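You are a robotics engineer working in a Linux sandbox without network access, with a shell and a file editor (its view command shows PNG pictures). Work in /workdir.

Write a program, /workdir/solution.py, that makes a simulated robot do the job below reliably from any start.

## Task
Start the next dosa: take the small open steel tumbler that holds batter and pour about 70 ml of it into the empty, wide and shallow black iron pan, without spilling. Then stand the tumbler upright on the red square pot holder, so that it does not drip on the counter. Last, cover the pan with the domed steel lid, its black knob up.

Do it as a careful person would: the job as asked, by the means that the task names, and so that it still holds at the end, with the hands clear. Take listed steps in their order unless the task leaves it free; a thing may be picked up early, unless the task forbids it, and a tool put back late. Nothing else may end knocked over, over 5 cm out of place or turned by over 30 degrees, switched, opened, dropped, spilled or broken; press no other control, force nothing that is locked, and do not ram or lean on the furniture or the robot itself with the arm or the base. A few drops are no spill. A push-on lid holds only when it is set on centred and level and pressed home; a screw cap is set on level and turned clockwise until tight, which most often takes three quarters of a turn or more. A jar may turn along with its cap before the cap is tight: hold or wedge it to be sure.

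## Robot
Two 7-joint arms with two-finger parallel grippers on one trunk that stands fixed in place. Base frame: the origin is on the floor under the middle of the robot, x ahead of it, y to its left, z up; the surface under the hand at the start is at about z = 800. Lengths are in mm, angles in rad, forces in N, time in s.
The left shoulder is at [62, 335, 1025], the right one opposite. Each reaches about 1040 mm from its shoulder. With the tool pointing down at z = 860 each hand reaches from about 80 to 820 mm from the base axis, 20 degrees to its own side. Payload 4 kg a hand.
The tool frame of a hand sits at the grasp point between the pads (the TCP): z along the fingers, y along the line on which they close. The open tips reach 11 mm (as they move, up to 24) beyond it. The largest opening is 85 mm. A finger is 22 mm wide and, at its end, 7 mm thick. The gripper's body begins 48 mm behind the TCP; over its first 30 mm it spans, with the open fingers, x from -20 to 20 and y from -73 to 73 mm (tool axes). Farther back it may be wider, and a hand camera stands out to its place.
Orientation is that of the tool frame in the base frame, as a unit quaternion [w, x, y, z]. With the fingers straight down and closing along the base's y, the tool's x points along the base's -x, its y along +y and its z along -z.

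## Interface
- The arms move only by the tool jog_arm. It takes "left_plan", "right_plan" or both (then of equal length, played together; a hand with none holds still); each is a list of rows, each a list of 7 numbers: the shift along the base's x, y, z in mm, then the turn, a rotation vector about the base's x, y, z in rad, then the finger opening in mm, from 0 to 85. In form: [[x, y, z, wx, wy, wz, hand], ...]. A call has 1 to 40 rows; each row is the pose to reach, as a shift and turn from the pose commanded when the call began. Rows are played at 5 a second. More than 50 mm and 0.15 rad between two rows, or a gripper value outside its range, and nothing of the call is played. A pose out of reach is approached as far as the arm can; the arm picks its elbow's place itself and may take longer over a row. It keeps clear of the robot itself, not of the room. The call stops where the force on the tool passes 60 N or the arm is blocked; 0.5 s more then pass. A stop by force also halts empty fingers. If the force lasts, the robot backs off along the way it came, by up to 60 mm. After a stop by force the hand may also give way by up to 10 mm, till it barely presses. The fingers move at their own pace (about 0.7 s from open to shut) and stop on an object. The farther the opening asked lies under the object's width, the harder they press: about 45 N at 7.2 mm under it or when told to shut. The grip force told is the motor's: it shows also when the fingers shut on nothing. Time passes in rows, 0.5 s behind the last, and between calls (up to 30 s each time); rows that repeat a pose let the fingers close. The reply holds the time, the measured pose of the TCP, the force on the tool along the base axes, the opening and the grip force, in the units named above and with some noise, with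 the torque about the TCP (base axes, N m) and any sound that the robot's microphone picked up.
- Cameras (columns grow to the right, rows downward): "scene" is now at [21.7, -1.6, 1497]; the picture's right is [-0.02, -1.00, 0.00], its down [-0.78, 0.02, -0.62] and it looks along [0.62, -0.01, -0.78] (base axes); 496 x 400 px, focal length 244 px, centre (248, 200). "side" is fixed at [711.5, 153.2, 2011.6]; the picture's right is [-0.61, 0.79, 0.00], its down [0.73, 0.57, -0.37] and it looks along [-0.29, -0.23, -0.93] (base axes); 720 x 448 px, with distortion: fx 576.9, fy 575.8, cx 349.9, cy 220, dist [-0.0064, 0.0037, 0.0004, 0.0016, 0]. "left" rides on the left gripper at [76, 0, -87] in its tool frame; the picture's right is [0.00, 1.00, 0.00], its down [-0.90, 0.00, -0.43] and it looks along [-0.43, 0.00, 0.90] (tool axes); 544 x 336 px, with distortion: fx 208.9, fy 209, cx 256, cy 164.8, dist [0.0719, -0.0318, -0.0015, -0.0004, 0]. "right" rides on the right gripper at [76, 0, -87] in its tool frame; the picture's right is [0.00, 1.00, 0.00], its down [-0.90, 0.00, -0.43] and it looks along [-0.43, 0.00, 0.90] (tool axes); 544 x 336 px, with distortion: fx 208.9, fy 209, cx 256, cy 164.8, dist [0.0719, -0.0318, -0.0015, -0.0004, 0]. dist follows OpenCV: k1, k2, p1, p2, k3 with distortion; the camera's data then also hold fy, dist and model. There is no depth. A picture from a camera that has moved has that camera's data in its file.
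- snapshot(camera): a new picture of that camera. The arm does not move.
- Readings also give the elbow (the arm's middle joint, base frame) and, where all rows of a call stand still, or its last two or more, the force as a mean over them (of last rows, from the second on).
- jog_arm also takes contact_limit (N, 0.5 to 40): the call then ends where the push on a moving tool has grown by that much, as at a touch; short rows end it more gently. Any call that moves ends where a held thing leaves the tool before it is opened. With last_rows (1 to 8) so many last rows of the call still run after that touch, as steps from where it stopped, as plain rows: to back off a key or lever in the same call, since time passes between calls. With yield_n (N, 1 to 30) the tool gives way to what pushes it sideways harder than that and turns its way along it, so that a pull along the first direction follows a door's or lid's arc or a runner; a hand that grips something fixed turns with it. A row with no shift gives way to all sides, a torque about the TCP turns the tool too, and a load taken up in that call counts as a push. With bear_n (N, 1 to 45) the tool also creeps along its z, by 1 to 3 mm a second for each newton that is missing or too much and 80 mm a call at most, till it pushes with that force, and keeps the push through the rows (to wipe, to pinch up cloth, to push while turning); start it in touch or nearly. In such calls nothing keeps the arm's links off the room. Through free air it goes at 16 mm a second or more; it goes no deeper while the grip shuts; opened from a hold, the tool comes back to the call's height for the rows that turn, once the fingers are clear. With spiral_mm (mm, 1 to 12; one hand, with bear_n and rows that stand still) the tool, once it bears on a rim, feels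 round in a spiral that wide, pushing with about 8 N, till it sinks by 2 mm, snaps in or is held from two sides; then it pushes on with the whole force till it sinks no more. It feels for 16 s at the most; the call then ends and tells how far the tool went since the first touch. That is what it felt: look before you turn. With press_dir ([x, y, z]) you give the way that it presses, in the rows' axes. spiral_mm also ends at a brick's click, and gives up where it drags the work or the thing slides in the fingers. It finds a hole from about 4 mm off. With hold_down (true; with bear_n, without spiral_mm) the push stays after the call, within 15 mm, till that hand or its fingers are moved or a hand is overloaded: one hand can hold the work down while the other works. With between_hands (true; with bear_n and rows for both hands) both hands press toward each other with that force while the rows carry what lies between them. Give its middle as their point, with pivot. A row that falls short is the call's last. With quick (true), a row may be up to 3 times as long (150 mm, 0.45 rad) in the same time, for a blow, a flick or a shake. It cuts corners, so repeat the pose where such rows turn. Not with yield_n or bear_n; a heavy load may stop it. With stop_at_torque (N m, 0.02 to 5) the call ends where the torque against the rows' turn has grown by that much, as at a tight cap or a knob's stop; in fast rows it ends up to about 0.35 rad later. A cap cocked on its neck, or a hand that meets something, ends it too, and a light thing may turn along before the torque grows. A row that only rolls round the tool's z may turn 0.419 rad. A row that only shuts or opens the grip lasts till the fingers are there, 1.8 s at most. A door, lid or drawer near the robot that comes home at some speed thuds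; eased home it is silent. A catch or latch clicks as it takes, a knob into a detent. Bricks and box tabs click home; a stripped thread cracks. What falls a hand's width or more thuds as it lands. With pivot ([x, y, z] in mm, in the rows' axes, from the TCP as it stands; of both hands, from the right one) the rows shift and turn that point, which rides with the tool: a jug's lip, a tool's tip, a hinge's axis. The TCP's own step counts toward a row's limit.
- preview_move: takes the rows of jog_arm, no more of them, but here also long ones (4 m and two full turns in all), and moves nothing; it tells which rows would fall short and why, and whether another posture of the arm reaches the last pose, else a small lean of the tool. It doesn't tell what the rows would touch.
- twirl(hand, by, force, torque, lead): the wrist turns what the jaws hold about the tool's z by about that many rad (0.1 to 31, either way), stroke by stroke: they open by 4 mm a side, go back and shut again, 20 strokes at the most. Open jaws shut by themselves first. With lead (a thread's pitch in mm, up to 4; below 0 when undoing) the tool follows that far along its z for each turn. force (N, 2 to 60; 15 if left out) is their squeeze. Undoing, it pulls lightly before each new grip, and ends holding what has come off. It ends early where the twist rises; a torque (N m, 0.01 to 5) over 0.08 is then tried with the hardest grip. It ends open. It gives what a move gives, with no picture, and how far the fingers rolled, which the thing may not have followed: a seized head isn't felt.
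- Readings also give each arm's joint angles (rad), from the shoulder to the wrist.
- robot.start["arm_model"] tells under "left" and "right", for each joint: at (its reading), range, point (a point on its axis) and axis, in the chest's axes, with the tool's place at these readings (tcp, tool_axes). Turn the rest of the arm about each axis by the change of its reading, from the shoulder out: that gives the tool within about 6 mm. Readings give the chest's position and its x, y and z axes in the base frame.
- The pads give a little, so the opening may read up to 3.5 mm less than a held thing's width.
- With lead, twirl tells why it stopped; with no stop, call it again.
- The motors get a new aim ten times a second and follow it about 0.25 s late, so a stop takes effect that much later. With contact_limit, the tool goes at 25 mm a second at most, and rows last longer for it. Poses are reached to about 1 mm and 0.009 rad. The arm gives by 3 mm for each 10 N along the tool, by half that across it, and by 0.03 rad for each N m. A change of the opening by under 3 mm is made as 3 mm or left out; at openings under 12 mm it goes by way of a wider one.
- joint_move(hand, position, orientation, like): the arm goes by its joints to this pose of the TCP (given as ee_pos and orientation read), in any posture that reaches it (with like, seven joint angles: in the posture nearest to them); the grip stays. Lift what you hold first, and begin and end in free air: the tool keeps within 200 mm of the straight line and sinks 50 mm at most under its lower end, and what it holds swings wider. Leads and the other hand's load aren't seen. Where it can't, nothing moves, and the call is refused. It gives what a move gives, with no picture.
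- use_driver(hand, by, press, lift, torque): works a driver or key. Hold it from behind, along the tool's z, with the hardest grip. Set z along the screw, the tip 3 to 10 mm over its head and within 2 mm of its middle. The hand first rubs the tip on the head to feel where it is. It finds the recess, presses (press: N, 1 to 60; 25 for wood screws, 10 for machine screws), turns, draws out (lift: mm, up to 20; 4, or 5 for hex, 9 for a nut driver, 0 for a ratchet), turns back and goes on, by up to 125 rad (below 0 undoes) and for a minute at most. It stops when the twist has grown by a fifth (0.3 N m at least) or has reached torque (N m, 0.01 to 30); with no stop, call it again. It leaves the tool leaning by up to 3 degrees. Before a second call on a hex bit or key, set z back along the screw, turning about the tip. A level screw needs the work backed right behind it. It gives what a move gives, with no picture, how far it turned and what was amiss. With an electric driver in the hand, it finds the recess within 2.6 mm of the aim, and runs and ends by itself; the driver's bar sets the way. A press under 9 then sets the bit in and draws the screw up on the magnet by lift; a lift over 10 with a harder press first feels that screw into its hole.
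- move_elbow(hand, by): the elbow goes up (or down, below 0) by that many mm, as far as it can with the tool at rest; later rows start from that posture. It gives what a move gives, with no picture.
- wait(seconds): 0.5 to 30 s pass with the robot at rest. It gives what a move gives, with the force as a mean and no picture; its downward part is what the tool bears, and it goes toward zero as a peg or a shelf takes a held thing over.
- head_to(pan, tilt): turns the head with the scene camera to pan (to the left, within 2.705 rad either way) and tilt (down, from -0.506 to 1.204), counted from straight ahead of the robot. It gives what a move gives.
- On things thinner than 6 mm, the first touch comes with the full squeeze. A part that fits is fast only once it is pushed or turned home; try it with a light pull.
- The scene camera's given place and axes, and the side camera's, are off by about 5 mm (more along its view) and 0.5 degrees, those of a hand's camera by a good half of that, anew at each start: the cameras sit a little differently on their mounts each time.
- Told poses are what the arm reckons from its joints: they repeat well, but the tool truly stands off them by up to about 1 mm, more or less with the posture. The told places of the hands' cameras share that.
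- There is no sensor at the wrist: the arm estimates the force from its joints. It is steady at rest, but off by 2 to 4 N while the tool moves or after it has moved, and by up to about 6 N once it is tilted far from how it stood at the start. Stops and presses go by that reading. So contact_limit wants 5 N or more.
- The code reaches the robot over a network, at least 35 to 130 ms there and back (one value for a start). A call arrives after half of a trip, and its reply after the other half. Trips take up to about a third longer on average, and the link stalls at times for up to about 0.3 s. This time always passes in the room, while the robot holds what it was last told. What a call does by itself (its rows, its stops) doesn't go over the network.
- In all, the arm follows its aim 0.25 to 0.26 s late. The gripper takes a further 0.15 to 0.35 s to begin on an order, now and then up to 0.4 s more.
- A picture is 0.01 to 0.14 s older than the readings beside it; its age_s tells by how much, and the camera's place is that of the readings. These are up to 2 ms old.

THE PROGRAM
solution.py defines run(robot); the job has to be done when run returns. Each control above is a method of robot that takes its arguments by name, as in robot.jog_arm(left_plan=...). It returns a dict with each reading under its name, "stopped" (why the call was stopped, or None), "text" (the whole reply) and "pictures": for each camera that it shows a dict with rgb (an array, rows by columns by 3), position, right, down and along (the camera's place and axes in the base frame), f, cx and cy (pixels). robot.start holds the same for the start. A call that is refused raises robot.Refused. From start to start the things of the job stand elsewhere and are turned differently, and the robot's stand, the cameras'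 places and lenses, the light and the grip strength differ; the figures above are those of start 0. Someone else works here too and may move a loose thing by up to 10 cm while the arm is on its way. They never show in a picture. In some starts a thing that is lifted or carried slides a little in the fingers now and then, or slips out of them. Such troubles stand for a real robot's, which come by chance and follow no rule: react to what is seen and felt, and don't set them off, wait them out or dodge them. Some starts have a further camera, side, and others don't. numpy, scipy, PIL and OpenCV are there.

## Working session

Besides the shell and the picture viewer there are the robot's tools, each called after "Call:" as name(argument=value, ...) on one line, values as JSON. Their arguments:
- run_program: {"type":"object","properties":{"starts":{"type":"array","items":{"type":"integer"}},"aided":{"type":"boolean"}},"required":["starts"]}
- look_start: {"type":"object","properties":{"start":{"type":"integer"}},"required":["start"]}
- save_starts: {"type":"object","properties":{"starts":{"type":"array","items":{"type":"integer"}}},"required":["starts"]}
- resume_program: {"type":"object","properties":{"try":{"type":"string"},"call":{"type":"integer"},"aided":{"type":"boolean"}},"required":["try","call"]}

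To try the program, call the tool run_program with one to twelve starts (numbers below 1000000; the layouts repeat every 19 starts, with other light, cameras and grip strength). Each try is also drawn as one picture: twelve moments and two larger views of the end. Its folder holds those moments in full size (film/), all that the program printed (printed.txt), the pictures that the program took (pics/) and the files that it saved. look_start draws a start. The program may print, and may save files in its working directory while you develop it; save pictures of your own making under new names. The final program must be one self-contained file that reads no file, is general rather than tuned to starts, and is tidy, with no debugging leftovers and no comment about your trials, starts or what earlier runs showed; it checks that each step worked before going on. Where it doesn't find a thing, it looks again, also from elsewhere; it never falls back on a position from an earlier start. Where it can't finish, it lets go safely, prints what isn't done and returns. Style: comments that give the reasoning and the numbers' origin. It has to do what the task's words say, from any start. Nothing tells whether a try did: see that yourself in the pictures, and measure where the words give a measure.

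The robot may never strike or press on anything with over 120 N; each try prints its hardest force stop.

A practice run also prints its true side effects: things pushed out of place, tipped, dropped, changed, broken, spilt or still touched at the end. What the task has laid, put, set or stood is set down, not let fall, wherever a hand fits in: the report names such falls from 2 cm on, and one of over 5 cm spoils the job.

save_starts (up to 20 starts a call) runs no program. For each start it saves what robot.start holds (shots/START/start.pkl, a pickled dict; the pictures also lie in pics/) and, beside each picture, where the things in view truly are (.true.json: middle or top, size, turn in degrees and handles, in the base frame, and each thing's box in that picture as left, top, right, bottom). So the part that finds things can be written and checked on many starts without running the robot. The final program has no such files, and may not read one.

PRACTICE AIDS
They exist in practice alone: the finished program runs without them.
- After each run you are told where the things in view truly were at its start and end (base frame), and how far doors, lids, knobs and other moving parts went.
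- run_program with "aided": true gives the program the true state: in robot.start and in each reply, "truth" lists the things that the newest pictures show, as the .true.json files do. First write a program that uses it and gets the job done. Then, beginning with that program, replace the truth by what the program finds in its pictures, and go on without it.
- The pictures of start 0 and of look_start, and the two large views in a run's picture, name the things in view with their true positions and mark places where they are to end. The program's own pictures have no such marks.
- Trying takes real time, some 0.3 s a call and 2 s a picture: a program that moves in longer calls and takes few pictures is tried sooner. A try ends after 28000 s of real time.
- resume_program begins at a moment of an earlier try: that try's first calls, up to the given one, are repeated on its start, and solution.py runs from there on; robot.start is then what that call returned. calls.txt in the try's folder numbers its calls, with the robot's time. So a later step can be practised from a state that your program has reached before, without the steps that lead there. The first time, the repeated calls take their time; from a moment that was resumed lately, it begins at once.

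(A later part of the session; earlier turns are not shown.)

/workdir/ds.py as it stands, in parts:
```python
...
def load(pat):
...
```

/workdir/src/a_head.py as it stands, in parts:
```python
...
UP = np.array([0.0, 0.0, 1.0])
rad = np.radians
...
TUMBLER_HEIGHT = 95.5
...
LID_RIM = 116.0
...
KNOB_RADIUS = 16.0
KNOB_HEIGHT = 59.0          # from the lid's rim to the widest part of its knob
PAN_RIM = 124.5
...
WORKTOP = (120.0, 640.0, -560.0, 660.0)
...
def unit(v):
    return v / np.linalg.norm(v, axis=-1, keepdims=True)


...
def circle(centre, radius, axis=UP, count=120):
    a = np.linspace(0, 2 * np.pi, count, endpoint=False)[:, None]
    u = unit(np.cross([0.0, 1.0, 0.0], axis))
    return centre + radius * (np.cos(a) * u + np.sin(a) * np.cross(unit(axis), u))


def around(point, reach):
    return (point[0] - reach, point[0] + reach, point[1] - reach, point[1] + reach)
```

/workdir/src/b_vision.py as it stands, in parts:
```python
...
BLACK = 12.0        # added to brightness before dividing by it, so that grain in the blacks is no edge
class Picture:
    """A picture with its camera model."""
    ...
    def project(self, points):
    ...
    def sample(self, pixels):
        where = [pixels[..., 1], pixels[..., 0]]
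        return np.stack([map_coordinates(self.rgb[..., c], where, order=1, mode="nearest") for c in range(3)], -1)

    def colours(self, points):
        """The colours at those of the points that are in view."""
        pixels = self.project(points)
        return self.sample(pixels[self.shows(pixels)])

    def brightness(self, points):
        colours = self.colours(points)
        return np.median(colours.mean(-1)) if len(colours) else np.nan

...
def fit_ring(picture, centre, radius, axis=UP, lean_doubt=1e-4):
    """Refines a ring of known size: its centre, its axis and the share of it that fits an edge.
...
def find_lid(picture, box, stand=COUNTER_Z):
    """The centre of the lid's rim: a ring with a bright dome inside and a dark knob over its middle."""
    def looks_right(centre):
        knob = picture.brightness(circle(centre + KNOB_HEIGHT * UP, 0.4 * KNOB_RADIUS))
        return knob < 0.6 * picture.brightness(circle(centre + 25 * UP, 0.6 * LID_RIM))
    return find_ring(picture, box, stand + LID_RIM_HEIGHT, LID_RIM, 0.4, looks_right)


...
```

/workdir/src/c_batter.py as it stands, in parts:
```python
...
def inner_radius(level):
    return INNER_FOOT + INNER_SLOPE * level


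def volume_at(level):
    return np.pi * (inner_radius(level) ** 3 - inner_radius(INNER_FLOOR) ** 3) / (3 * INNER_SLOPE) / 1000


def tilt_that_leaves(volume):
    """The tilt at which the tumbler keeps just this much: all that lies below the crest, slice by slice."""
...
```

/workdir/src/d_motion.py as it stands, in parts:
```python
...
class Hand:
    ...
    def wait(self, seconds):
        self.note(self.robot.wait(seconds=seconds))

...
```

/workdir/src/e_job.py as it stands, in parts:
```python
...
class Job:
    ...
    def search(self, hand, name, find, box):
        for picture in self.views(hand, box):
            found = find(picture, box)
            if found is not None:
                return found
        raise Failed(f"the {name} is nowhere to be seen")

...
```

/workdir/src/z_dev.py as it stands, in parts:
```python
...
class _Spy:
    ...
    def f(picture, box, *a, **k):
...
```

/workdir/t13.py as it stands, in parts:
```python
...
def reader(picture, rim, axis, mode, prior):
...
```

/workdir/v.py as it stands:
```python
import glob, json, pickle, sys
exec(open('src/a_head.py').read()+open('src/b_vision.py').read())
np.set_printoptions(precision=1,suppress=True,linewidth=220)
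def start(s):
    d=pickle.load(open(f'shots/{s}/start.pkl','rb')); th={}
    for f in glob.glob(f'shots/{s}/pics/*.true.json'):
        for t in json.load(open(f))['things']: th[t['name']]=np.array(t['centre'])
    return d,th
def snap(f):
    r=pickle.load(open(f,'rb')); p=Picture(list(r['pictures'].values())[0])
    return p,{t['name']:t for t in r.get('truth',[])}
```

View /workdir/viz/a.png

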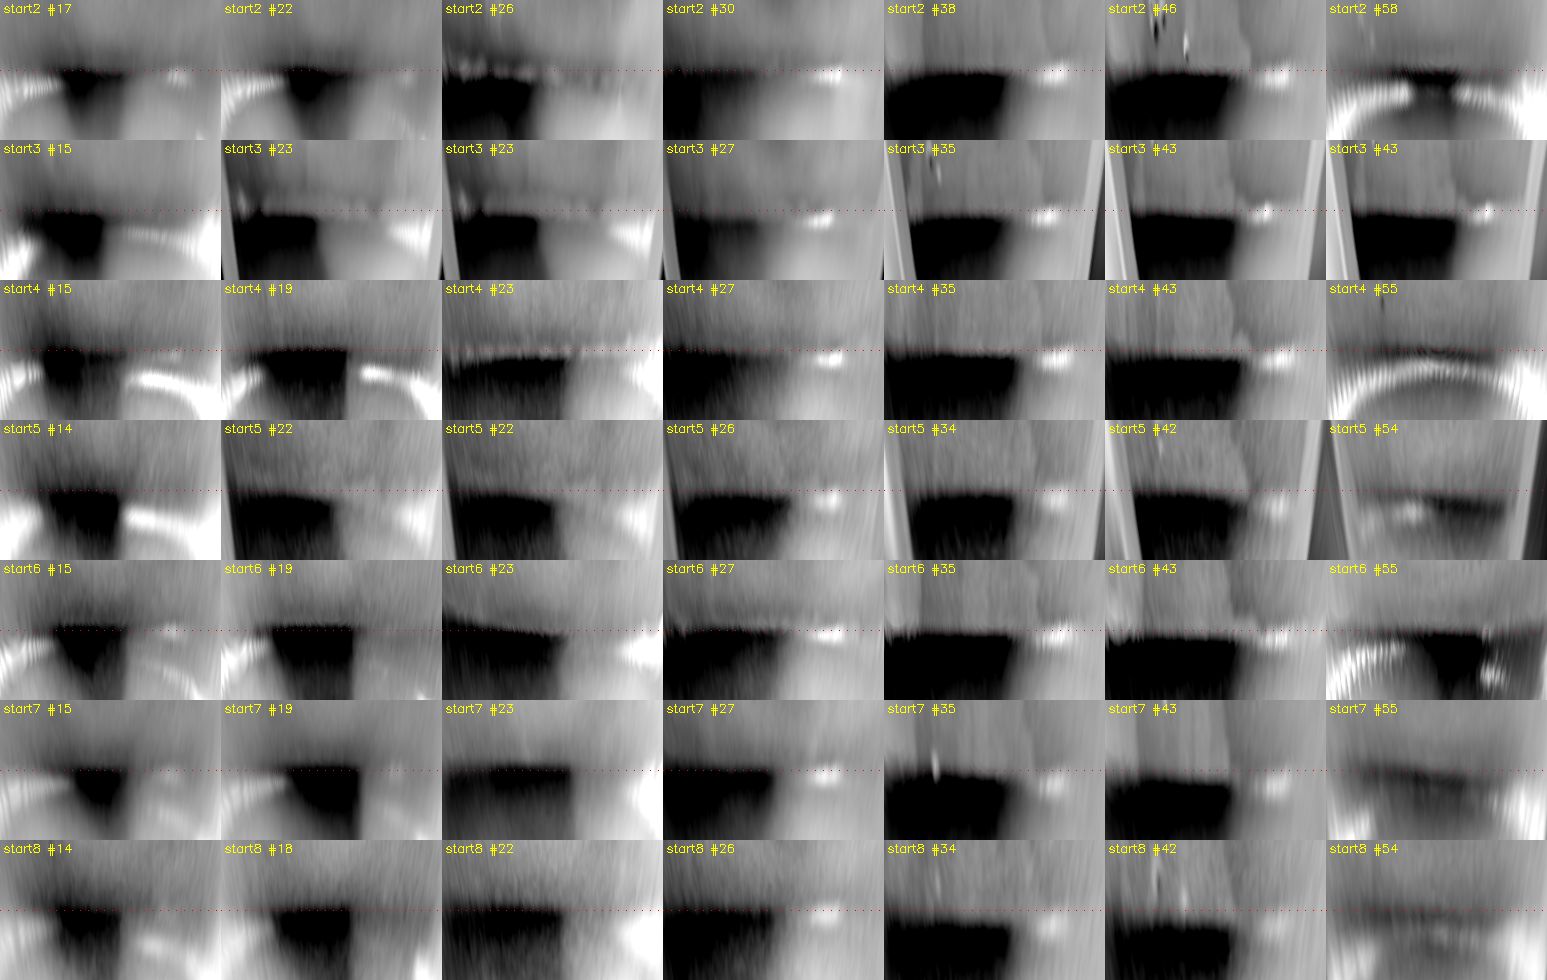

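```bash
cd /workdir && cat > t15.py <<'E'
from ds import *
from t13 import reader
exec(open('src/c_batter.py').read())
def far_level(picture, rim, axis, lo=-40, hi=30):
    far = rim - picture.position
    far = unit(far - axis * (far @ axis))
    bearings = rad(np.arange(lo, hi + 1, 2.5))[:, None, None]
    levels = np.arange(0, 80, 0.25)
    wall = rim + (levels[:, None] - TUMBLER_HEIGHT) * axis + inner_radius(levels)[:, None] * (np.cos(bearings) * far + np.sin(bearings) * np.cross(far, axis))
    grey = np.log(picture.sample(picture.project(wall)).mean(-1) + BLACK)
    rise = 4 * gaussian_filter1d(grey, 3, axis=1, order=1)
    prof = np.percentile(rise, 65, axis=0)
    sharp = prof - gaussian_filter1d(prof, 16)
    peaks = np.flatnonzero((sharp == maximum_filter(sharp, 9)) & (sharp > 0.35 * sharp.max()))
    k = peaks[levels[peaks] < levels[sharp.argmax()] + 9].max()
    return levels[k], sharp[k], sharp
def left_at(t):
    vs=np.arange(2,170,.25); return np.interp(-t,[-tilt_that_leaves(v) for v in vs[::4]],vs[::4])
if __name__=='__main__':
  D=load('runs/00[78]_*')
  for k,es in D.items():
    def tool(e):
        l=pickle.load(open(e['f'],'rb'))['last']; w,x,y,z=l['right_orientation']; return Rotation.from_quat([x,y,z,w]).as_matrix()
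    a0=tool(es[1]).T@UP
    print(k)
    for ph in range(4):
        up=[e for e in es if e['tilt']<6 and e['phase']==ph]
        if not up: continue
        ti=[e for e in es if e['tilt']>25 and e['phase']==ph-1]
        s='  ph%d '%ph
        if ti: s+='model kin %.0f fit %.0f | '%(left_at(np.arccos((tool(ti[-1])@a0)[2])),left_at(rad(ti[-1]['tilt'])))
        s+='kin '+' '.join('%.0f'%volume_at(far_level(e['p'],e['rim'],tool(e)@a0)[0]) for e in up)
        s+=' | fit '+' '.join('%.0f(%.3f)'%(volume_at(far_level(e['p'],e['rim'],e['axis'])[0]),far_level(e['p'],e['rim'],e['axis'])[1]) for e in up)
        e=up[-1 if ph==0 else 0]; s+=' | free %.0f'%volume_at(reader(e['p'],e['rim'],e['axis'],'outer',10)[0][2])
        print(s)
E
python3 t15.py
```

```text
007_start2
  ph0 kin 126 126 126 124 135 126 | fit 127(0.116) 128(0.111) 128(0.140) 125(0.121) 122(0.059) 128(0.039) | free 127
  ph1 model kin 69 fit 72 | kin 68 | fit 66(0.201) | free 67
  ph2 model kin 57 fit 61 | kin 56 53 55 56 | fit 54(0.208) 55(0.212) 58(0.140) 56(0.155) | free 56
008_start3
  ph0 kin 114 113 64 64 | fit 115(0.146) 115(0.147) 113(0.128) 112(0.063) | free 116
  ph1 model kin 71 fit 58 | kin 0 | fit 55(0.161) | free 59
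  ph2 model kin 63 fit 54 | kin 1 | fit 46(0.185) | free 53
  ph3 model kin 47 fit 41 | kin 1 2 2 2 -1 3 4 | fit 34(0.188) 34(0.157) 35(0.163) 34(0.169) 34(0.172) 36(0.171) 36(0.189) | free 41
008_start4
  ph0 kin 112 112 110 107 109 | fit 113(0.078) 113(0.081) 113(0.186) 108(0.198) 111(0.067) | free 113
  ph1 model kin 53 fit 56 | kin 51 | fit 49(0.221) | free 52
  ph2 model kin 44 fit 48 | kin 45 45 37 | fit 42(0.212) 48(0.105) 47(0.099) | free 45
008_start5
  ph0 kin 95 96 54 54 | fit 97(0.089) 96(0.102) 94(0.136) 95(0.137) | free 98
  ph1 model kin 52 fit 41 | kin 160 | fit 38(0.142) | free 41
  ph2 model kin 38 fit 27 | kin 29 32 31 | fit 26(0.129) 25(0.066) 26(0.087) | free 29
008_start6
  ph0 kin 100 100 100 98 96 | fit 104(0.158) 103(0.142) 104(0.213) 100(0.178) 102(0.157) | free 101
  ph1 model kin 43 fit 41 | kin 40 | fit 40(0.213) | free 43
  ph2 model kin 33 fit 34 | kin 28 30 26 | fit 28(0.200) 33(0.164) 31(0.170) | free 32
008_start7
  ph0 kin 99 99 98 98 100 | fit 98(0.123) 98(0.126) 99(0.153) 101(0.139) 99(0.107) | free 100
  ph1 model kin 35 fit 38 | kin 36 | fit 31(0.149) | free 34
  ph2 model kin 28 fit 32 | kin 29 30 21 | fit 22(0.142) 30(0.054) 28(0.067) | free 28
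008_start8
  ph0 kin 100 100 99 98 99 | fit 100(0.068) 102(0.057) 100(0.119) 101(0.109) 100(0.079) | free 101
  ph1 model kin 40 fit 43 | kin 37 | fit 32(0.116) | free 38
  ph2 model kin 28 fit 32 | kin 28 29 27 | fit 21(0.103) 28(0.034) 30(0.038) | free 30
```

```bash
cd /workdir && cat > solution.py <<'E'
import numpy as np
def run(robot):
    def show(tag, r):
        print(tag, r["time_s"], np.round(r["right_ee_pos"],1), r["right_contact_force"], r["right_ft_torque"], r["right_finger_gap"], r["stopped"])
    show("start", robot.start)
    r = robot.jog_arm(right_plan=[[0,0,-1.5*k,0,0,0,0] for k in range(1,18)], contact_limit=8); show("lower", r)
    print([l for l in r["text"].split("\n") if not l.startswith(("left","right_","chest","head"))])
    show("wait", robot.wait(seconds=2))
    show("zero", robot.jog_arm(right_plan=[[0,0,0,0,0,0,0]]*3))
    show("down3", robot.jog_arm(right_plan=[[0,0,-3,0,0,0,0]]*3))
    show("open", robot.jog_arm(right_plan=[[0,0,0,0,0,0,85]]*2))
    show("wait", robot.wait(seconds=2))
    show("zero", robot.jog_arm(right_plan=[[0,0,0,0,0,0,85]]*3))
    show("back", robot.jog_arm(right_plan=[[-23*k/4,-55*k/4,28*k/4,0,0,0,85] for k in range(1,5)]))
E
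```

```text
(no output)
```

Call:
resume_program(try="008_start5", call=52, aided=true)

```text
start 5: the program ran to its end; ended at 153 s after 8 calls; force stops 0; side effects: none; picture: runs/009_start5/film.png
truly, at the start (base frame, mm): steel tumbler middle [454.0, 161.0, 848.0], turned 112.0 degrees; iron dosa pan middle [829.0, -29.0, 954.0], turned -101.0 degrees; pot holder middle [396.0, 472.0, 806.0], turned -82.0 degrees; steel pan lid middle [344.0, -69.0, 832.0], turned 175.0 degrees; right burner knob middle [638.0, -25.0, 881.0], turned to 0.0 degrees (shut 0.0, open 170.0)
truly, at the end (base frame, mm): steel tumbler middle [396.0, 470.0, 859.0], turned 94.0 degrees; iron dosa pan middle [829.0, -29.0, 954.0], turned -101.0 degrees; pot holder middle [396.0, 472.0, 806.0], turned -82.0 degrees; steel pan lid middle [344.0, -69.0, 832.0], turned 175.0 degrees; left burner knob middle [638.0, 433.0, 881.0], turned to 0.0 degrees (shut 0.0, open 170.0); ragi dosa middle [701.0, 180.0, 916.0], its own corners [[670.0, 271.0, 917.0], [608.0, 170.0, 911.0], [711.0, 87.0, 914.0], [795.0, 182.0, 916.0]], 100% lying open; dinner plate middle [700.0, 178.0, 922.0], turned -90.0 degrees; steel batter pot middle [640.0, 715.0, 864.0], turned -90.0 degrees
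truly, parts that move: right burner knob turns from 0 (shut) to 170 (open) degrees: 0 at the start, 0 to 0 on the way, 0 at the end; middle burner knob turns from 0 (shut) to 170 (open) degrees: 0 at the start, 0 to 0 on the way, 0 at the end; left burner knob turns from 0 (shut) to 170 (open) degrees: 0 at the start, 0 to 0 on the way, 0 at the end
start 136.3 [395.6 465.7 903.8] [-4.5, 0.4, -1.8] [0.08, -0.49, -0.48] 65.5 None
lower 140.9 [396.2 466.9 887.2] [-2.4, 0.0, 0.9] [-0.08, -0.32, -0.2] 65.5 stopped in row 17 (right hand): the force on the tool changed by as much as was asked; the commanded pose now lies on the row's line, as far along as the tool got
['time_s: 140.9', "right joints allow a turn about the tool's z of: [5.76, -4.014]", "stopped in row 17 (right hand): the force on the tool changed by as much as was asked; the commanded pose now lies on the row's line, as far along as the tool got"]
wait 143.5 [395.5 465.6 887.3] [-1.1, -1.1, -0.9] [0.25, -0.36, 0.01] 65.5 None
zero 144.7 [395.5 465.6 887.3] [-1.0, -1.2, -1.0] [0.24, -0.36, 0.02] 65.5 None
down3 145.9 [395.5 465.8 887.2] [-1.5, -1.7, 1.5] [0.17, -0.38, -0.01] 65.5 None
open 147.5 [395.7 466.1 884.3] [-1.7, -0.4, -1.8] [0.4, -0.43, -0.12] 85.1 None
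wait 150.1 [395.7 466.1 884.2] [-1.6, -0.4, -1.8] [0.39, -0.43, -0.11] 85.1 None
zero 151.4 [395.7 466.1 884.3] [-1.7, -0.4, -1.7] [0.38, -0.42, -0.12] 85.1 None
back 152.8 [373.1 410.4 912.2] [-2.6, -1.3, -2.8] [0.5, -0.43, -0.25] 85.1 None
```

```bash
cd /workdir && cat > t16.py <<'E'
from v import *
for f in ['runs/007_start2/snap_097_left_set_down.pkl']+sorted(glob.glob('runs/008*/snap*left_cover_pan*')):
    p,th=snap(f); l=np.array([*th['steel pan lid']['centre'][:2],963.]); pan=np.array([*th['iron dosa pan']['centre'][:2],965.])
    c,a,sh=fit_ring(p,l+[2,-2,0],LID_RIM); c2,a2,sh2=fit_ring(p,l+[2,-2,0],LID_RIM,UP,0.05)
    q,_,s3=fit_ring(p,c+2*UP,PAN_RIM)
    wall=p.colours(circle(c+2*UP,121)).mean(-1)
    print(f[5:15],'true off',(l-pan)[:2],'lid',c-l,'%.2f'%sh,'free',c2-l,np.degrees(a2[:2]),'%.2f'%sh2,'| pan',q-pan,'%.2f'%s3,'off',(c-q),'wall',np.percentile(wall,[50,80,90,97]),'mean %.0f'%p.rgb.mean())
print([ (round(start(s)[0]['left_ee_pos'][2]),round(start(s)[0]['right_ee_pos'][2])) for s in range(19)])
E
python3 t16.py
```

```text
007_start2 true off [0. 0.] lid [-1.4  1.8 -2.6] 0.97 free [-1.4  1.8 -2.5] [ 0.1 -0. ] 0.97 | pan [-0.5  0.9 -5.1] 0.78 off [-0.9  0.9  0.4] wall [25.8 32.4 41.7 63.9] mean 82
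008_start3 true off [ 2. -1.] lid [ 3.  -1.4 -1.5] 0.96 free [ 3.  -0.9 -2.5] [-0.6  1.1] 1.00 | pan [  2.1  -2.5 -11.5] 0.72 off [2.9 0.1 7.9] wall [25.7 58.3 59.5 60.9] mean 75
008_start4 true off [-6.  4.] lid [ 1.6  0.9 -3.9] 0.56 free [ 1.6  0.5 -1.1] [ 4.9 -3.4] 0.85 | pan [ 4.6  1.6 -7.2] 0.69 off [-9.   3.3  1.3] wall [ 35.1 131.5 213.2 254.6] mean 93
008_start6 true off [-4.  1.] lid [ 2.3 -0.5 -2.1] 0.76 free [ 2.5 -0.2 -0.3] [ 2.8 -0.8] 0.97 | pan [ 4.7 -2.  -2.6] 0.65 off [-6.3  2.5 -1.6] wall [ 46.9 141.8 170.5 252.3] mean 99
008_start7 true off [ 2. -2.] lid [-0.2  1.1  4. ] 1.00 free [-0.4  1.4  2.5] [-1.  1.] 1.00 | pan [-1.   0.3 -1.3] 0.67 off [ 2.8 -1.2  3.3] wall [33.2 73.1 76.4 77.5] mean 95
[(1208, 1240), (1174, 1174), (1174, 1174), (1174, 1173), (1174, 1174), (1227, 1174), (1174, 1174), (1174, 1174), (1214, 1174), (1174, 1174), (1174, 1203), (1173, 1214), (1174, 1217), (1209, 1174), (1174, 1174), (1174, 1174), (1174, 1240), (1174, 1174), (1174, 1174)]
```

```bash
cd /workdir && cat > t17.py <<'E'
from v import *
def rep(p,c):
    return [p.brightness(circle(c+KNOB_HEIGHT*UP,.4*KNOB_RADIUS)),p.brightness(circle(c+25*UP,.6*LID_RIM)),p.brightness(circle(c,.965*LID_RIM))]
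A=[]
for s in range(38):
    d,th=start(s); p=Picture(d['pictures']['scene']); A.append(rep(p,find_lid(p,WORKTOP)))
def show(t,A): A=np.array(A); print(t,len(A),'knob/dome max %.2f'%np.max(A[:,0]/A[:,1]),'skirt/dome %.2f..%.2f'%(np.min(A[:,2]/A[:,1]),np.max(A[:,2]/A[:,1])),'skirt/knob %.2f..%.2f'%(np.min(A[:,2]/A[:,0]),np.max(A[:,2]/A[:,0])))
show('head',A); A=[];B=[];C=[];H=[]
for f in glob.glob('runs/008*/snap*left_close_in*')+glob.glob('runs/008*/snap*left_cover_pan*')+glob.glob('runs/008*/snap*last_look*'):
    p,th=snap(f); c=np.array(th['steel pan lid']['centre'])-[0,0,30]
    r=fit_ring(p,c,LID_RIM)[0] if c[2]>900 else find_lid(p,around(c,30)); (H if 'scene' in f else A if c[2]<900 else B).append(rep(p,r))
    if c[2]>900 and 'scene' not in f:
        q=fit_ring(p,r,PAN_RIM)[0]; C.append(rep(p,p.position+(q-p.position)*LID_RIM/PAN_RIM))
show('hand',A); show('on pan',B); show('head on pan',H); show('pan rim as lid',C)
E
python3 t17.py
```

```text
head 38 knob/dome max 0.32 skirt/dome 0.86..1.03 skirt/knob 2.92..4.04
hand 18 knob/dome max 0.38 skirt/dome 0.58..0.85 skirt/knob 2.10..3.28
on pan 4 knob/dome max 0.32 skirt/dome 0.80..0.83 skirt/knob 2.54..2.76
head on pan 4 knob/dome max 0.35 skirt/dome 0.94..1.00 skirt/knob 2.76..3.66
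pan rim as lid 4 knob/dome max 0.31 skirt/dome 0.23..0.38 skirt/knob 0.75..1.27
```

```bash
cd /workdir && for s in 3 4 5 6 7 8; do grep -E "tip/pour" runs/008_start$s/log.txt | awk 'NR==5||NR==6' | sed -E 's/ +#[0-9]+ t[0-9]+ r tip[^ ]*//' | cut -c1-75; done; grep -h "^tilt" runs/008_*/log.txt | tr '\n' ' '; python3 - <<'E'
import re,glob,numpy as np
Q=[]
for f in glob.glob('/workdir/runs/008_*/log.txt'):
    for l in open(f):
        m=re.search(r' ([lr]) (\S+) \[.*\] q \[(.*?)\] ez (\d+)',l)
        if m: Q.append((m.group(1),m.group(2),[float(x) for x in m.group(3).split()],int(m.group(4))))
for h in 'lr':
    q=np.array([x[2] for x in Q if x[0]==h]); print(h,q.min(0),q.max(0),min(x[3] for x in Q if x[0]==h))
E
```

```text
 [ 816 -116 1039] q [ 0.7  0.8  0.3  1.2  0.9  0.6 -0.1] ez 1322 gap 64.4  
 [ 814 -122 1055] q [ 0.6  0.7  0.6  1.7  0.4 -0.6 -0.6] ez 1338 gap 64.4  
 [ 770 -126 1040] q [ 1.1  1.1  1.5  1.2  2.5 -0.8 -2.3] ez 1194 gap 64.8  
 [ 769 -126 1047] q [ 0.7  0.6  0.7  1.7  0.9 -0.5 -1. ] ez 1366 gap 64.8  
 [ 822  -60 1046] q [0.9 1.  0.7 1.  0.4 0.7 0.3] ez 1266 gap 67.3  
 [ 818  -76 1061] q [ 0.2  0.7 -0.1  1.6  0.1 -0.4  0. ] ez 1353 gap 66.3  
 [ 820 -119 1039] q [ 1.   1.2  1.5  0.9  2.5 -1.  -2.4] ez 1164 gap 65.2  
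 [ 820 -123 1049] q [ 0.6  0.7  0.7  1.6  0.9 -0.4 -1.2] ez 1343 gap 65.2  
 [ 765 -169 1040] q [ 1.1  1.2  1.6  1.2  2.5 -0.9 -2.2] ez 1164 gap 65.1  
 [ 764 -172 1049] q [ 0.8  0.7  0.9  1.8  0.9 -0.6 -1.2] ez 1356 gap 65.1  
 [ 813 -171 1041] q [ 1.   1.2  1.5  1.   2.6 -0.9 -2.4] ez 1168 gap 65.0  
 [ 813 -172 1047] q [ 0.6  0.7  0.7  1.6  1.  -0.4 -1.2] ez 1352 gap 65.0  
tilt [48.9 69.1] tilt [62.7 72.2] tilt [64.  73.7] tilt [49.8 70.1] tilt [64.3 72.5] tilt [53.4 74.1] tilt [67.6 77.5] tilt [52.6 73.2] tilt [66.8 76.5] tilt [53.4 74.1] tilt [69.2 76. ] tilt [53.1 73.7] tilt [67.9 76.5] l [-0.9 -0.4 -1.5  0.  -0.3 -0.4 -0.4] [1.3 1.2 0.9 2.2 0.4 1.3 1.2] 1183
r [-0.9 -0.4 -0.8  0.9 -0.3 -1.7 -2.4] [1.7 1.2 1.6 2.3 2.6 1.3 0.8] 1164
```

```bash
cd /workdir && ls && cat build.sh && wc -l src/* && cat src/a_head.py src/b_vision.py
```

```text
base.py
build.sh
ds.py
fe.py
fit.py
kin.py
lg.sh
mont.py
old
pics
probe1.py
probe2.py
probe3.py
probe4.py
runs
shots
solution.py
src
start0
survey.py
t1.py
t10.py
t11.py
t12.py
t13.py
t14.py
t15.py
t16.py
t17.py
t2.py
t3.py
t4.py
t5.py
t6.py
t7.py
t8.py
t9.py
tile.py
tilep.py
v.py
viz
#!/bin/bash
cd /workdir
cat src/[a-e]_*.py > solution.py
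case $1 in
 truth) cat src/z_dev.py >> solution.py; echo "USE_TRUTH = True" >> solution.py;;
 dev) cat src/z_dev.py >> solution.py; echo "USE_TRUTH = False" >> solution.py;;
esac
python3 -c "import runpy; runpy.run_path('solution.py')" && wc -l solution.py
   72 src/a_head.py
  207 src/b_vision.py
   54 src/c_batter.py
  188 src/d_motion.py
  251 src/e_job.py
   70 src/z_dev.py
  842 total
"""Start the next dosa: pour 70 ml of batter, stand the tumbler on the pot holder, cover the pan.

The right hand takes the tumbler and the left hand the lid. Each works across the body, because
a hand that is tilted far enough to reach the pan has no room close to its own shoulder.
Tumbler, lid and pan are found as circles of known size, and the amount poured is read from
the fall of the batter's level, which the hand camera sees inside the held tumbler.
Lengths are in mm, angles in rad and volumes in ml, all in the base frame.
"""
import cv2
import numpy as np
from scipy.ndimage import gaussian_filter1d, map_coordinates, maximum_filter
from scipy.optimize import least_squares
from scipy.spatial.transform import Rotation

UP = np.array([0.0, 0.0, 1.0])
rad = np.radians

# The things' sizes, measured on pictures from several sides.
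COUNTER_Z = 800.0
TUMBLER_HEIGHT = 95.5
TUMBLER_RIM = 37.6          # outer radius of the flared lip
HOLDER_SIDE = 140.0
HOLDER_TOP = COUNTER_Z + 12.0
LID_RIM = 116.0
LID_RIM_HEIGHT = 2.0
KNOB_RADIUS = 16.0
KNOB_HEIGHT = 59.0          # from the lid's rim to the widest part of its knob
PAN_RIM = 124.5
PAN_RIM_Z = 965.0           # on the burner
DOSA_RADIUS = 103.3         # poured batter covers the pan's flat floor
DOSA_Z = 950.0
LID_SEAT_Z = 961.0          # the lid's rim sits a little inside the pan's

# Where to search, as (x from, x to, y from, y to): the counter in reach, and the stove behind it.
WORKTOP = (120.0, 640.0, -560.0, 660.0)
STOVE = (620.0, 980.0, -340.0, 560.0)


class Failed(Exception):
    """A step can't be finished."""


def turn(rotvec):
    return Rotation.from_rotvec(rotvec).as_matrix()


def turn_between(a, b):
    """The rotation vector that takes orientation a to orientation b."""
    return Rotation.from_matrix(b @ a.T).as_rotvec()


def unit(v):
    return v / np.linalg.norm(v, axis=-1, keepdims=True)


def compass(angle):
    return np.array([np.cos(angle), np.sin(angle), 0.0])


def flat(v):
    return v * np.array([1.0, 1.0, 0.0])


def circle(centre, radius, axis=UP, count=120):
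    a = np.linspace(0, 2 * np.pi, count, endpoint=False)[:, None]
    u = unit(np.cross([0.0, 1.0, 0.0], axis))
    return centre + radius * (np.cos(a) * u + np.sin(a) * np.cross(unit(axis), u))


def around(point, reach):
    return (point[0] - reach, point[0] + reach, point[1] - reach, point[1] + reach)


# ---------------------------------------------------------------------------------- seeing

BLACK = 12.0        # added to brightness before dividing by it, so that grain in the blacks is no edge


class Picture:
    """A picture with its camera model."""

    def __init__(self, data):
        self.rgb = np.asarray(data["rgb"], np.float32)
        self.position = np.array(data["position"], float)
        self.axes = np.array([data["right"], data["down"], data["along"]], float)
        self.matrix = np.array([[data["f"], 0, data["cx"]], [0, data.get("fy", data["f"]), data["cy"]], [0, 0, 1.0]])
        self.dist = np.array(data.get("dist", np.zeros(5)), float)

    def project(self, points):
        c = (points - self.position) @ self.axes.T
        depth = np.maximum(c[..., 2], 1.0)
        x, y = c[..., 0] / depth, c[..., 1] / depth
        r2 = np.minimum(x * x + y * y, 3.0)     # the lens polynomial folds back outside the picture
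        k1, k2, p1, p2, k3 = self.dist
        gain = 1 + r2 * (k1 + r2 * (k2 + r2 * k3))
        xd = x * gain + 2 * p1 * x * y + p2 * (r2 + 2 * x * x)
        yd = y * gain + 2 * p2 * x * y + p1 * (r2 + 2 * y * y)
        return np.stack([xd, yd], -1) * self.matrix[[0, 1], [0, 1]] + self.matrix[:2, 2]

    def shows(self, pixels, margin=2):
        height, width = self.rgb.shape[:2]
        return np.all((pixels >= margin) & (pixels <= np.array([width, height]) - 1 - margin), -1)

    def slide_to(self, points, z):
        """Moves points along their lines of sight to the height z."""
        ray = points - self.position
        return self.position + ray * ((z - self.position[2]) / ray[..., 2:])

    def sample(self, pixels):
        where = [pixels[..., 1], pixels[..., 0]]
        return np.stack([map_coordinates(self.rgb[..., c], where, order=1, mode="nearest") for c in range(3)], -1)

    def colours(self, points):
        """The colours at those of the points that are in view."""
        pixels = self.project(points)
        return self.sample(pixels[self.shows(pixels)])

    def brightness(self, points):
        colours = self.colours(points)
        return np.median(colours.mean(-1)) if len(colours) else np.nan

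    def from_above(self, box, z, step):
        """Redraws the plane at height z as seen from above: the image, its points and which are in view."""
        x, y = np.meshgrid(np.arange(box[0], box[1], step), np.arange(box[2], box[3], step), indexing="ij")
        points = np.stack([x, y, np.full_like(x, z)], -1)
        pixels = self.project(points)
        top = cv2.remap(self.rgb, pixels.astype(np.float32), None, cv2.INTER_LINEAR, borderMode=cv2.BORDER_REPLICATE)
        return top, points, self.shows(pixels)

    def across(self, outline, reach):
        """Colours across a closed outline, inside first: (colours, offsets in px, pixels, outward normals)."""
        pixels = self.project(outline)
        tangent = unit(np.roll(pixels, -1, 0) - np.roll(pixels, 1, 0))
        normal = tangent[:, ::-1] * [1, -1]
        normal *= np.sign(np.sum(normal * (pixels - pixels.mean(0))))
        offsets = np.arange(-reach, reach + 0.01, 0.25)
        strip = self.sample(pixels[:, None] + normal[:, None] * offsets[:, None])
        return gaussian_filter1d(strip, 0.8, axis=0, mode="wrap"), offsets, pixels, normal


def ring_candidates(picture, box, z, radius, count=6):
    """The likeliest centres of a level ring in the box, each with the share of it that shows as an edge."""
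    step = max(1.5, radius / 45)
    pad = radius + 4 * step
    top, points, seen = picture.from_above(np.add(box, [-pad, pad, -pad, pad]), z, step)
    middle = np.array([np.mean(box[:2]), np.mean(box[2:]), z])
    pixel = np.linalg.norm(middle - picture.position) / picture.matrix[0, 0] / step
    # On a log scale an edge is as strong in dim light as in bright.
    top = cv2.GaussianBlur(np.log(top + BLACK), (0, 0), max(1.0, 0.5 * pixel))
    gx, gy = np.gradient(top, axis=(0, 1))
    # Doubling an edge's angle makes light-on-dark and dark-on-light alike. The strength is capped,
    # so that a whole faint ring beats a part of a bright one.
    edge = np.sum((gx + 1j * gy) ** 2, -1) * max(pixel, 1.0) ** 2
    edge = seen * edge / (np.abs(edge) + 0.004)
    size = int(radius / step) + 3
    kx, ky = np.mgrid[-size:size + 1, -size:size + 1]
    band = np.exp(-0.5 * (np.hypot(kx, ky) - radius / step) ** 2)
    kernel = band / band.sum() * np.exp(2j * np.arctan2(ky, kx))
    score = sum(cv2.filter2D(part(edge).astype(np.float32), -1, part(kernel).astype(np.float32))
                for part in (np.real, np.imag))
    inside = (np.abs(points[..., 0] - middle[0]) <= (box[1] - box[0]) / 2) \
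        & (np.abs(points[..., 1] - middle[1]) <= (box[3] - box[2]) / 2)
    peak = inside & (score == maximum_filter(score, int(radius / step / 2))) & (score > 0.05)
    order = np.argsort(-score[peak])[:count]
    return list(zip(points[peak][order], score[peak][order]))


def edge_points(picture, outline, reach):
    """The strongest edge across each point of an outline: (pixels, normals, strength relative to the brightness)."""
    strip, offsets, pixels, normal = picture.across(outline, reach + 1)
    slope = 4 * np.sqrt(np.mean(gaussian_filter1d(strip, 2, axis=1, order=1) ** 2, -1))
    best = 4 + np.argmax((slope * np.exp(-0.5 * (offsets / reach) ** 2))[:, 4:-4], 1)
    before, peak, after = (slope[np.arange(len(best)), best + k] for k in (-1, 0, 1))
    fine = np.clip(0.5 * (before - after) / np.minimum(before - 2 * peak + after, -1e-6), -1, 1)
    strength = peak / (strip.mean((1, 2)) + BLACK) * picture.shows(pixels, reach)
    return pixels + normal * (offsets[best] + 0.25 * fine)[:, None], normal, strength


def fit_ring(picture, centre, radius, axis=UP, lean_doubt=1e-4):
    """Refines a ring of known size: its centre, its axis and the share of it that fits an edge.

    The edges decide. Where they leave it open, the height is held to 3 mm and the axis to lean_doubt.
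    """
    sideways = circle(0, 1, axis, 4)[:2] * lean_doubt

    def ring(p):
        return circle(centre + p[:3], radius, axis + p[3:] @ sideways)

    def misses(p):
        return np.sum((picture.project(ring(p)) - edges) * normal, 1)

    p = np.zeros(5)
    for reach in (4.0, 2.5, 1.5):
        edges, normal, strength = edge_points(picture, ring(p), reach)
        weight = np.clip(strength / 0.04, 0, 1)
        p = least_squares(lambda p: np.append(weight * misses(p), [0.1, 0.3, 0.3] * p[2:]), p,
                          loss="cauchy", f_scale=0.35).x
    return centre + p[:3], unit(axis + p[3:] @ sideways), np.mean((np.abs(misses(p)) < 0.7) & (strength > 0.02))


def find_held(picture, rim, axis, radius, grasp_point, pads):
    """Refits a held ring that was last at rim and axis, as (rim, axis, share that fits).

    Between two pads it can only slide in their plane and turn about their line, so only that is searched.
    """
    grey = cv2.GaussianBlur(np.log(picture.rgb.mean(-1) + BLACK), (0, 0), 1.0)
    sharp = np.minimum(np.hypot(*np.gradient(grey)), 0.06)
    down, ahead = np.mgrid[-8:30:1.5, -15:15:1.5].reshape(2, -1, 1)
    slides = -down * axis + ahead * unit(np.cross(pads, axis))
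    guesses = []
    for angle in rad(np.arange(-30, 31, 3)):
        swing = turn(pads * angle)
        centres = grasp_point + swing @ (rim - grasp_point) + slides
        pixels = picture.project(centres[:, None] + circle(0, radius, swing @ axis, 60))
        scores = map_coordinates(sharp, [pixels[..., 1], pixels[..., 0]], order=1).mean(1)
        guesses.append((scores.max(), centres[scores.argmax()], swing @ axis))
    guesses.sort(key=lambda guess: -guess[0])
    stayed = fit_ring(picture, rim, radius, axis, 0.03)
    slid = max((fit_ring(picture, centre, radius, lean, 0.03) for _, centre, lean in guesses[:3]), key=lambda fit: fit[2])
    return slid if slid[2] > stayed[2] + 0.1 else stayed


def find_ring(picture, box, z, radius, least, looks_right):
    """The centre of the best-fitting ring in the box that looks right, or None."""
    # A camera may sit 5 mm off its told place. From close by that changes a ring's size too much for one search.
    heights = (z, z - 5, z + 5) if picture.position[2] - z < 6 * radius else (z,)
    fits = [fit_ring(picture, centre, radius) for height in heights
            for centre, score in ring_candidates(picture, box, height, radius) if score > 0.6 * least]
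    fits = [(share, centre) for centre, _, share in fits
            if share > least and abs(centre[2] - z) < 35 and looks_right(centre)]
    return max(fits, key=lambda fit: fit[0])[1] if fits else None


def find_tumbler(picture, box, stand=COUNTER_Z):
    """The centre of the tumbler's rim: a ring with bare, light steel inside."""
    def looks_right(centre):
        inside = picture.colours(circle(centre, 0.8 * TUMBLER_RIM))
        red, _, blue = np.median(inside, 0)
        return np.percentile(inside.mean(-1), 25) > 40 and 0.7 < red / max(blue, 1) < 1.9
    return find_ring(picture, box, stand + TUMBLER_HEIGHT, TUMBLER_RIM, 0.6, looks_right)


def find_lid(picture, box, stand=COUNTER_Z):
    """The centre of the lid's rim: a ring with a bright dome inside and a dark knob over its middle."""
    def looks_right(centre):
        knob = picture.brightness(circle(centre + KNOB_HEIGHT * UP, 0.4 * KNOB_RADIUS))
        return knob < 0.6 * picture.brightness(circle(centre + 25 * UP, 0.6 * LID_RIM))
    return find_ring(picture, box, stand + LID_RIM_HEIGHT, LID_RIM, 0.4, looks_right)


def find_pan(picture, box):
    """The centre of the pan's rim: by the pale disc of batter in it, if there is one, else by the rim itself."""
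    def wall(centre):
        return picture.brightness(circle(centre - 5 * UP, PAN_RIM - 7))

    rise = (PAN_RIM_Z - DOSA_Z) * UP
    dosa = find_ring(picture, box, DOSA_Z, DOSA_RADIUS, 0.5,
                     lambda centre: wall(centre + rise) < 0.4 * picture.brightness(circle(centre, 0.8 * DOSA_RADIUS)))
    if dosa is not None:
        return dosa + rise
    # The pan's wall is black all round, unlike that of the plate beside it.
    return find_ring(picture, box, PAN_RIM_Z, PAN_RIM, 0.3, lambda centre: wall(centre) < 0.55 * picture.rgb.mean())


def find_holder(picture, box):
    """The middle of the pot holder's top: a red patch of its size, even if something stands before or on it."""
    step = 3.0
    top, points, seen = picture.from_above(np.add(box, [-110, 110, -110, 110]), HOLDER_TOP - 3, step)
    red = seen & (top[..., 0] > 60) & (top[..., 0] > 1.8 * top[..., 1]) & (top[..., 0] > 1.8 * top[..., 2])
    # An opening of 27 mm takes out the holder's loop and the red tongs.
    red = cv2.morphologyEx(red.astype(np.uint8), cv2.MORPH_OPEN, cv2.getStructuringElement(cv2.MORPH_ELLIPSE, (9, 9)))
    count, labels = cv2.connectedComponents(red)
    found = []
    for label in range(1, count):
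        patch = points[labels == label][:, :2].astype(np.float32)
        middle, sides, _ = cv2.minAreaRect(patch)
        if len(patch) * step ** 2 > 0.5 * HOLDER_SIDE ** 2 and np.all(np.abs(np.subtract(sides, HOLDER_SIDE)) < 22):
            found.append((len(patch), np.array([*middle, HOLDER_TOP])))
    return max(found, key=lambda patch: patch[0])[1] if found else None
```

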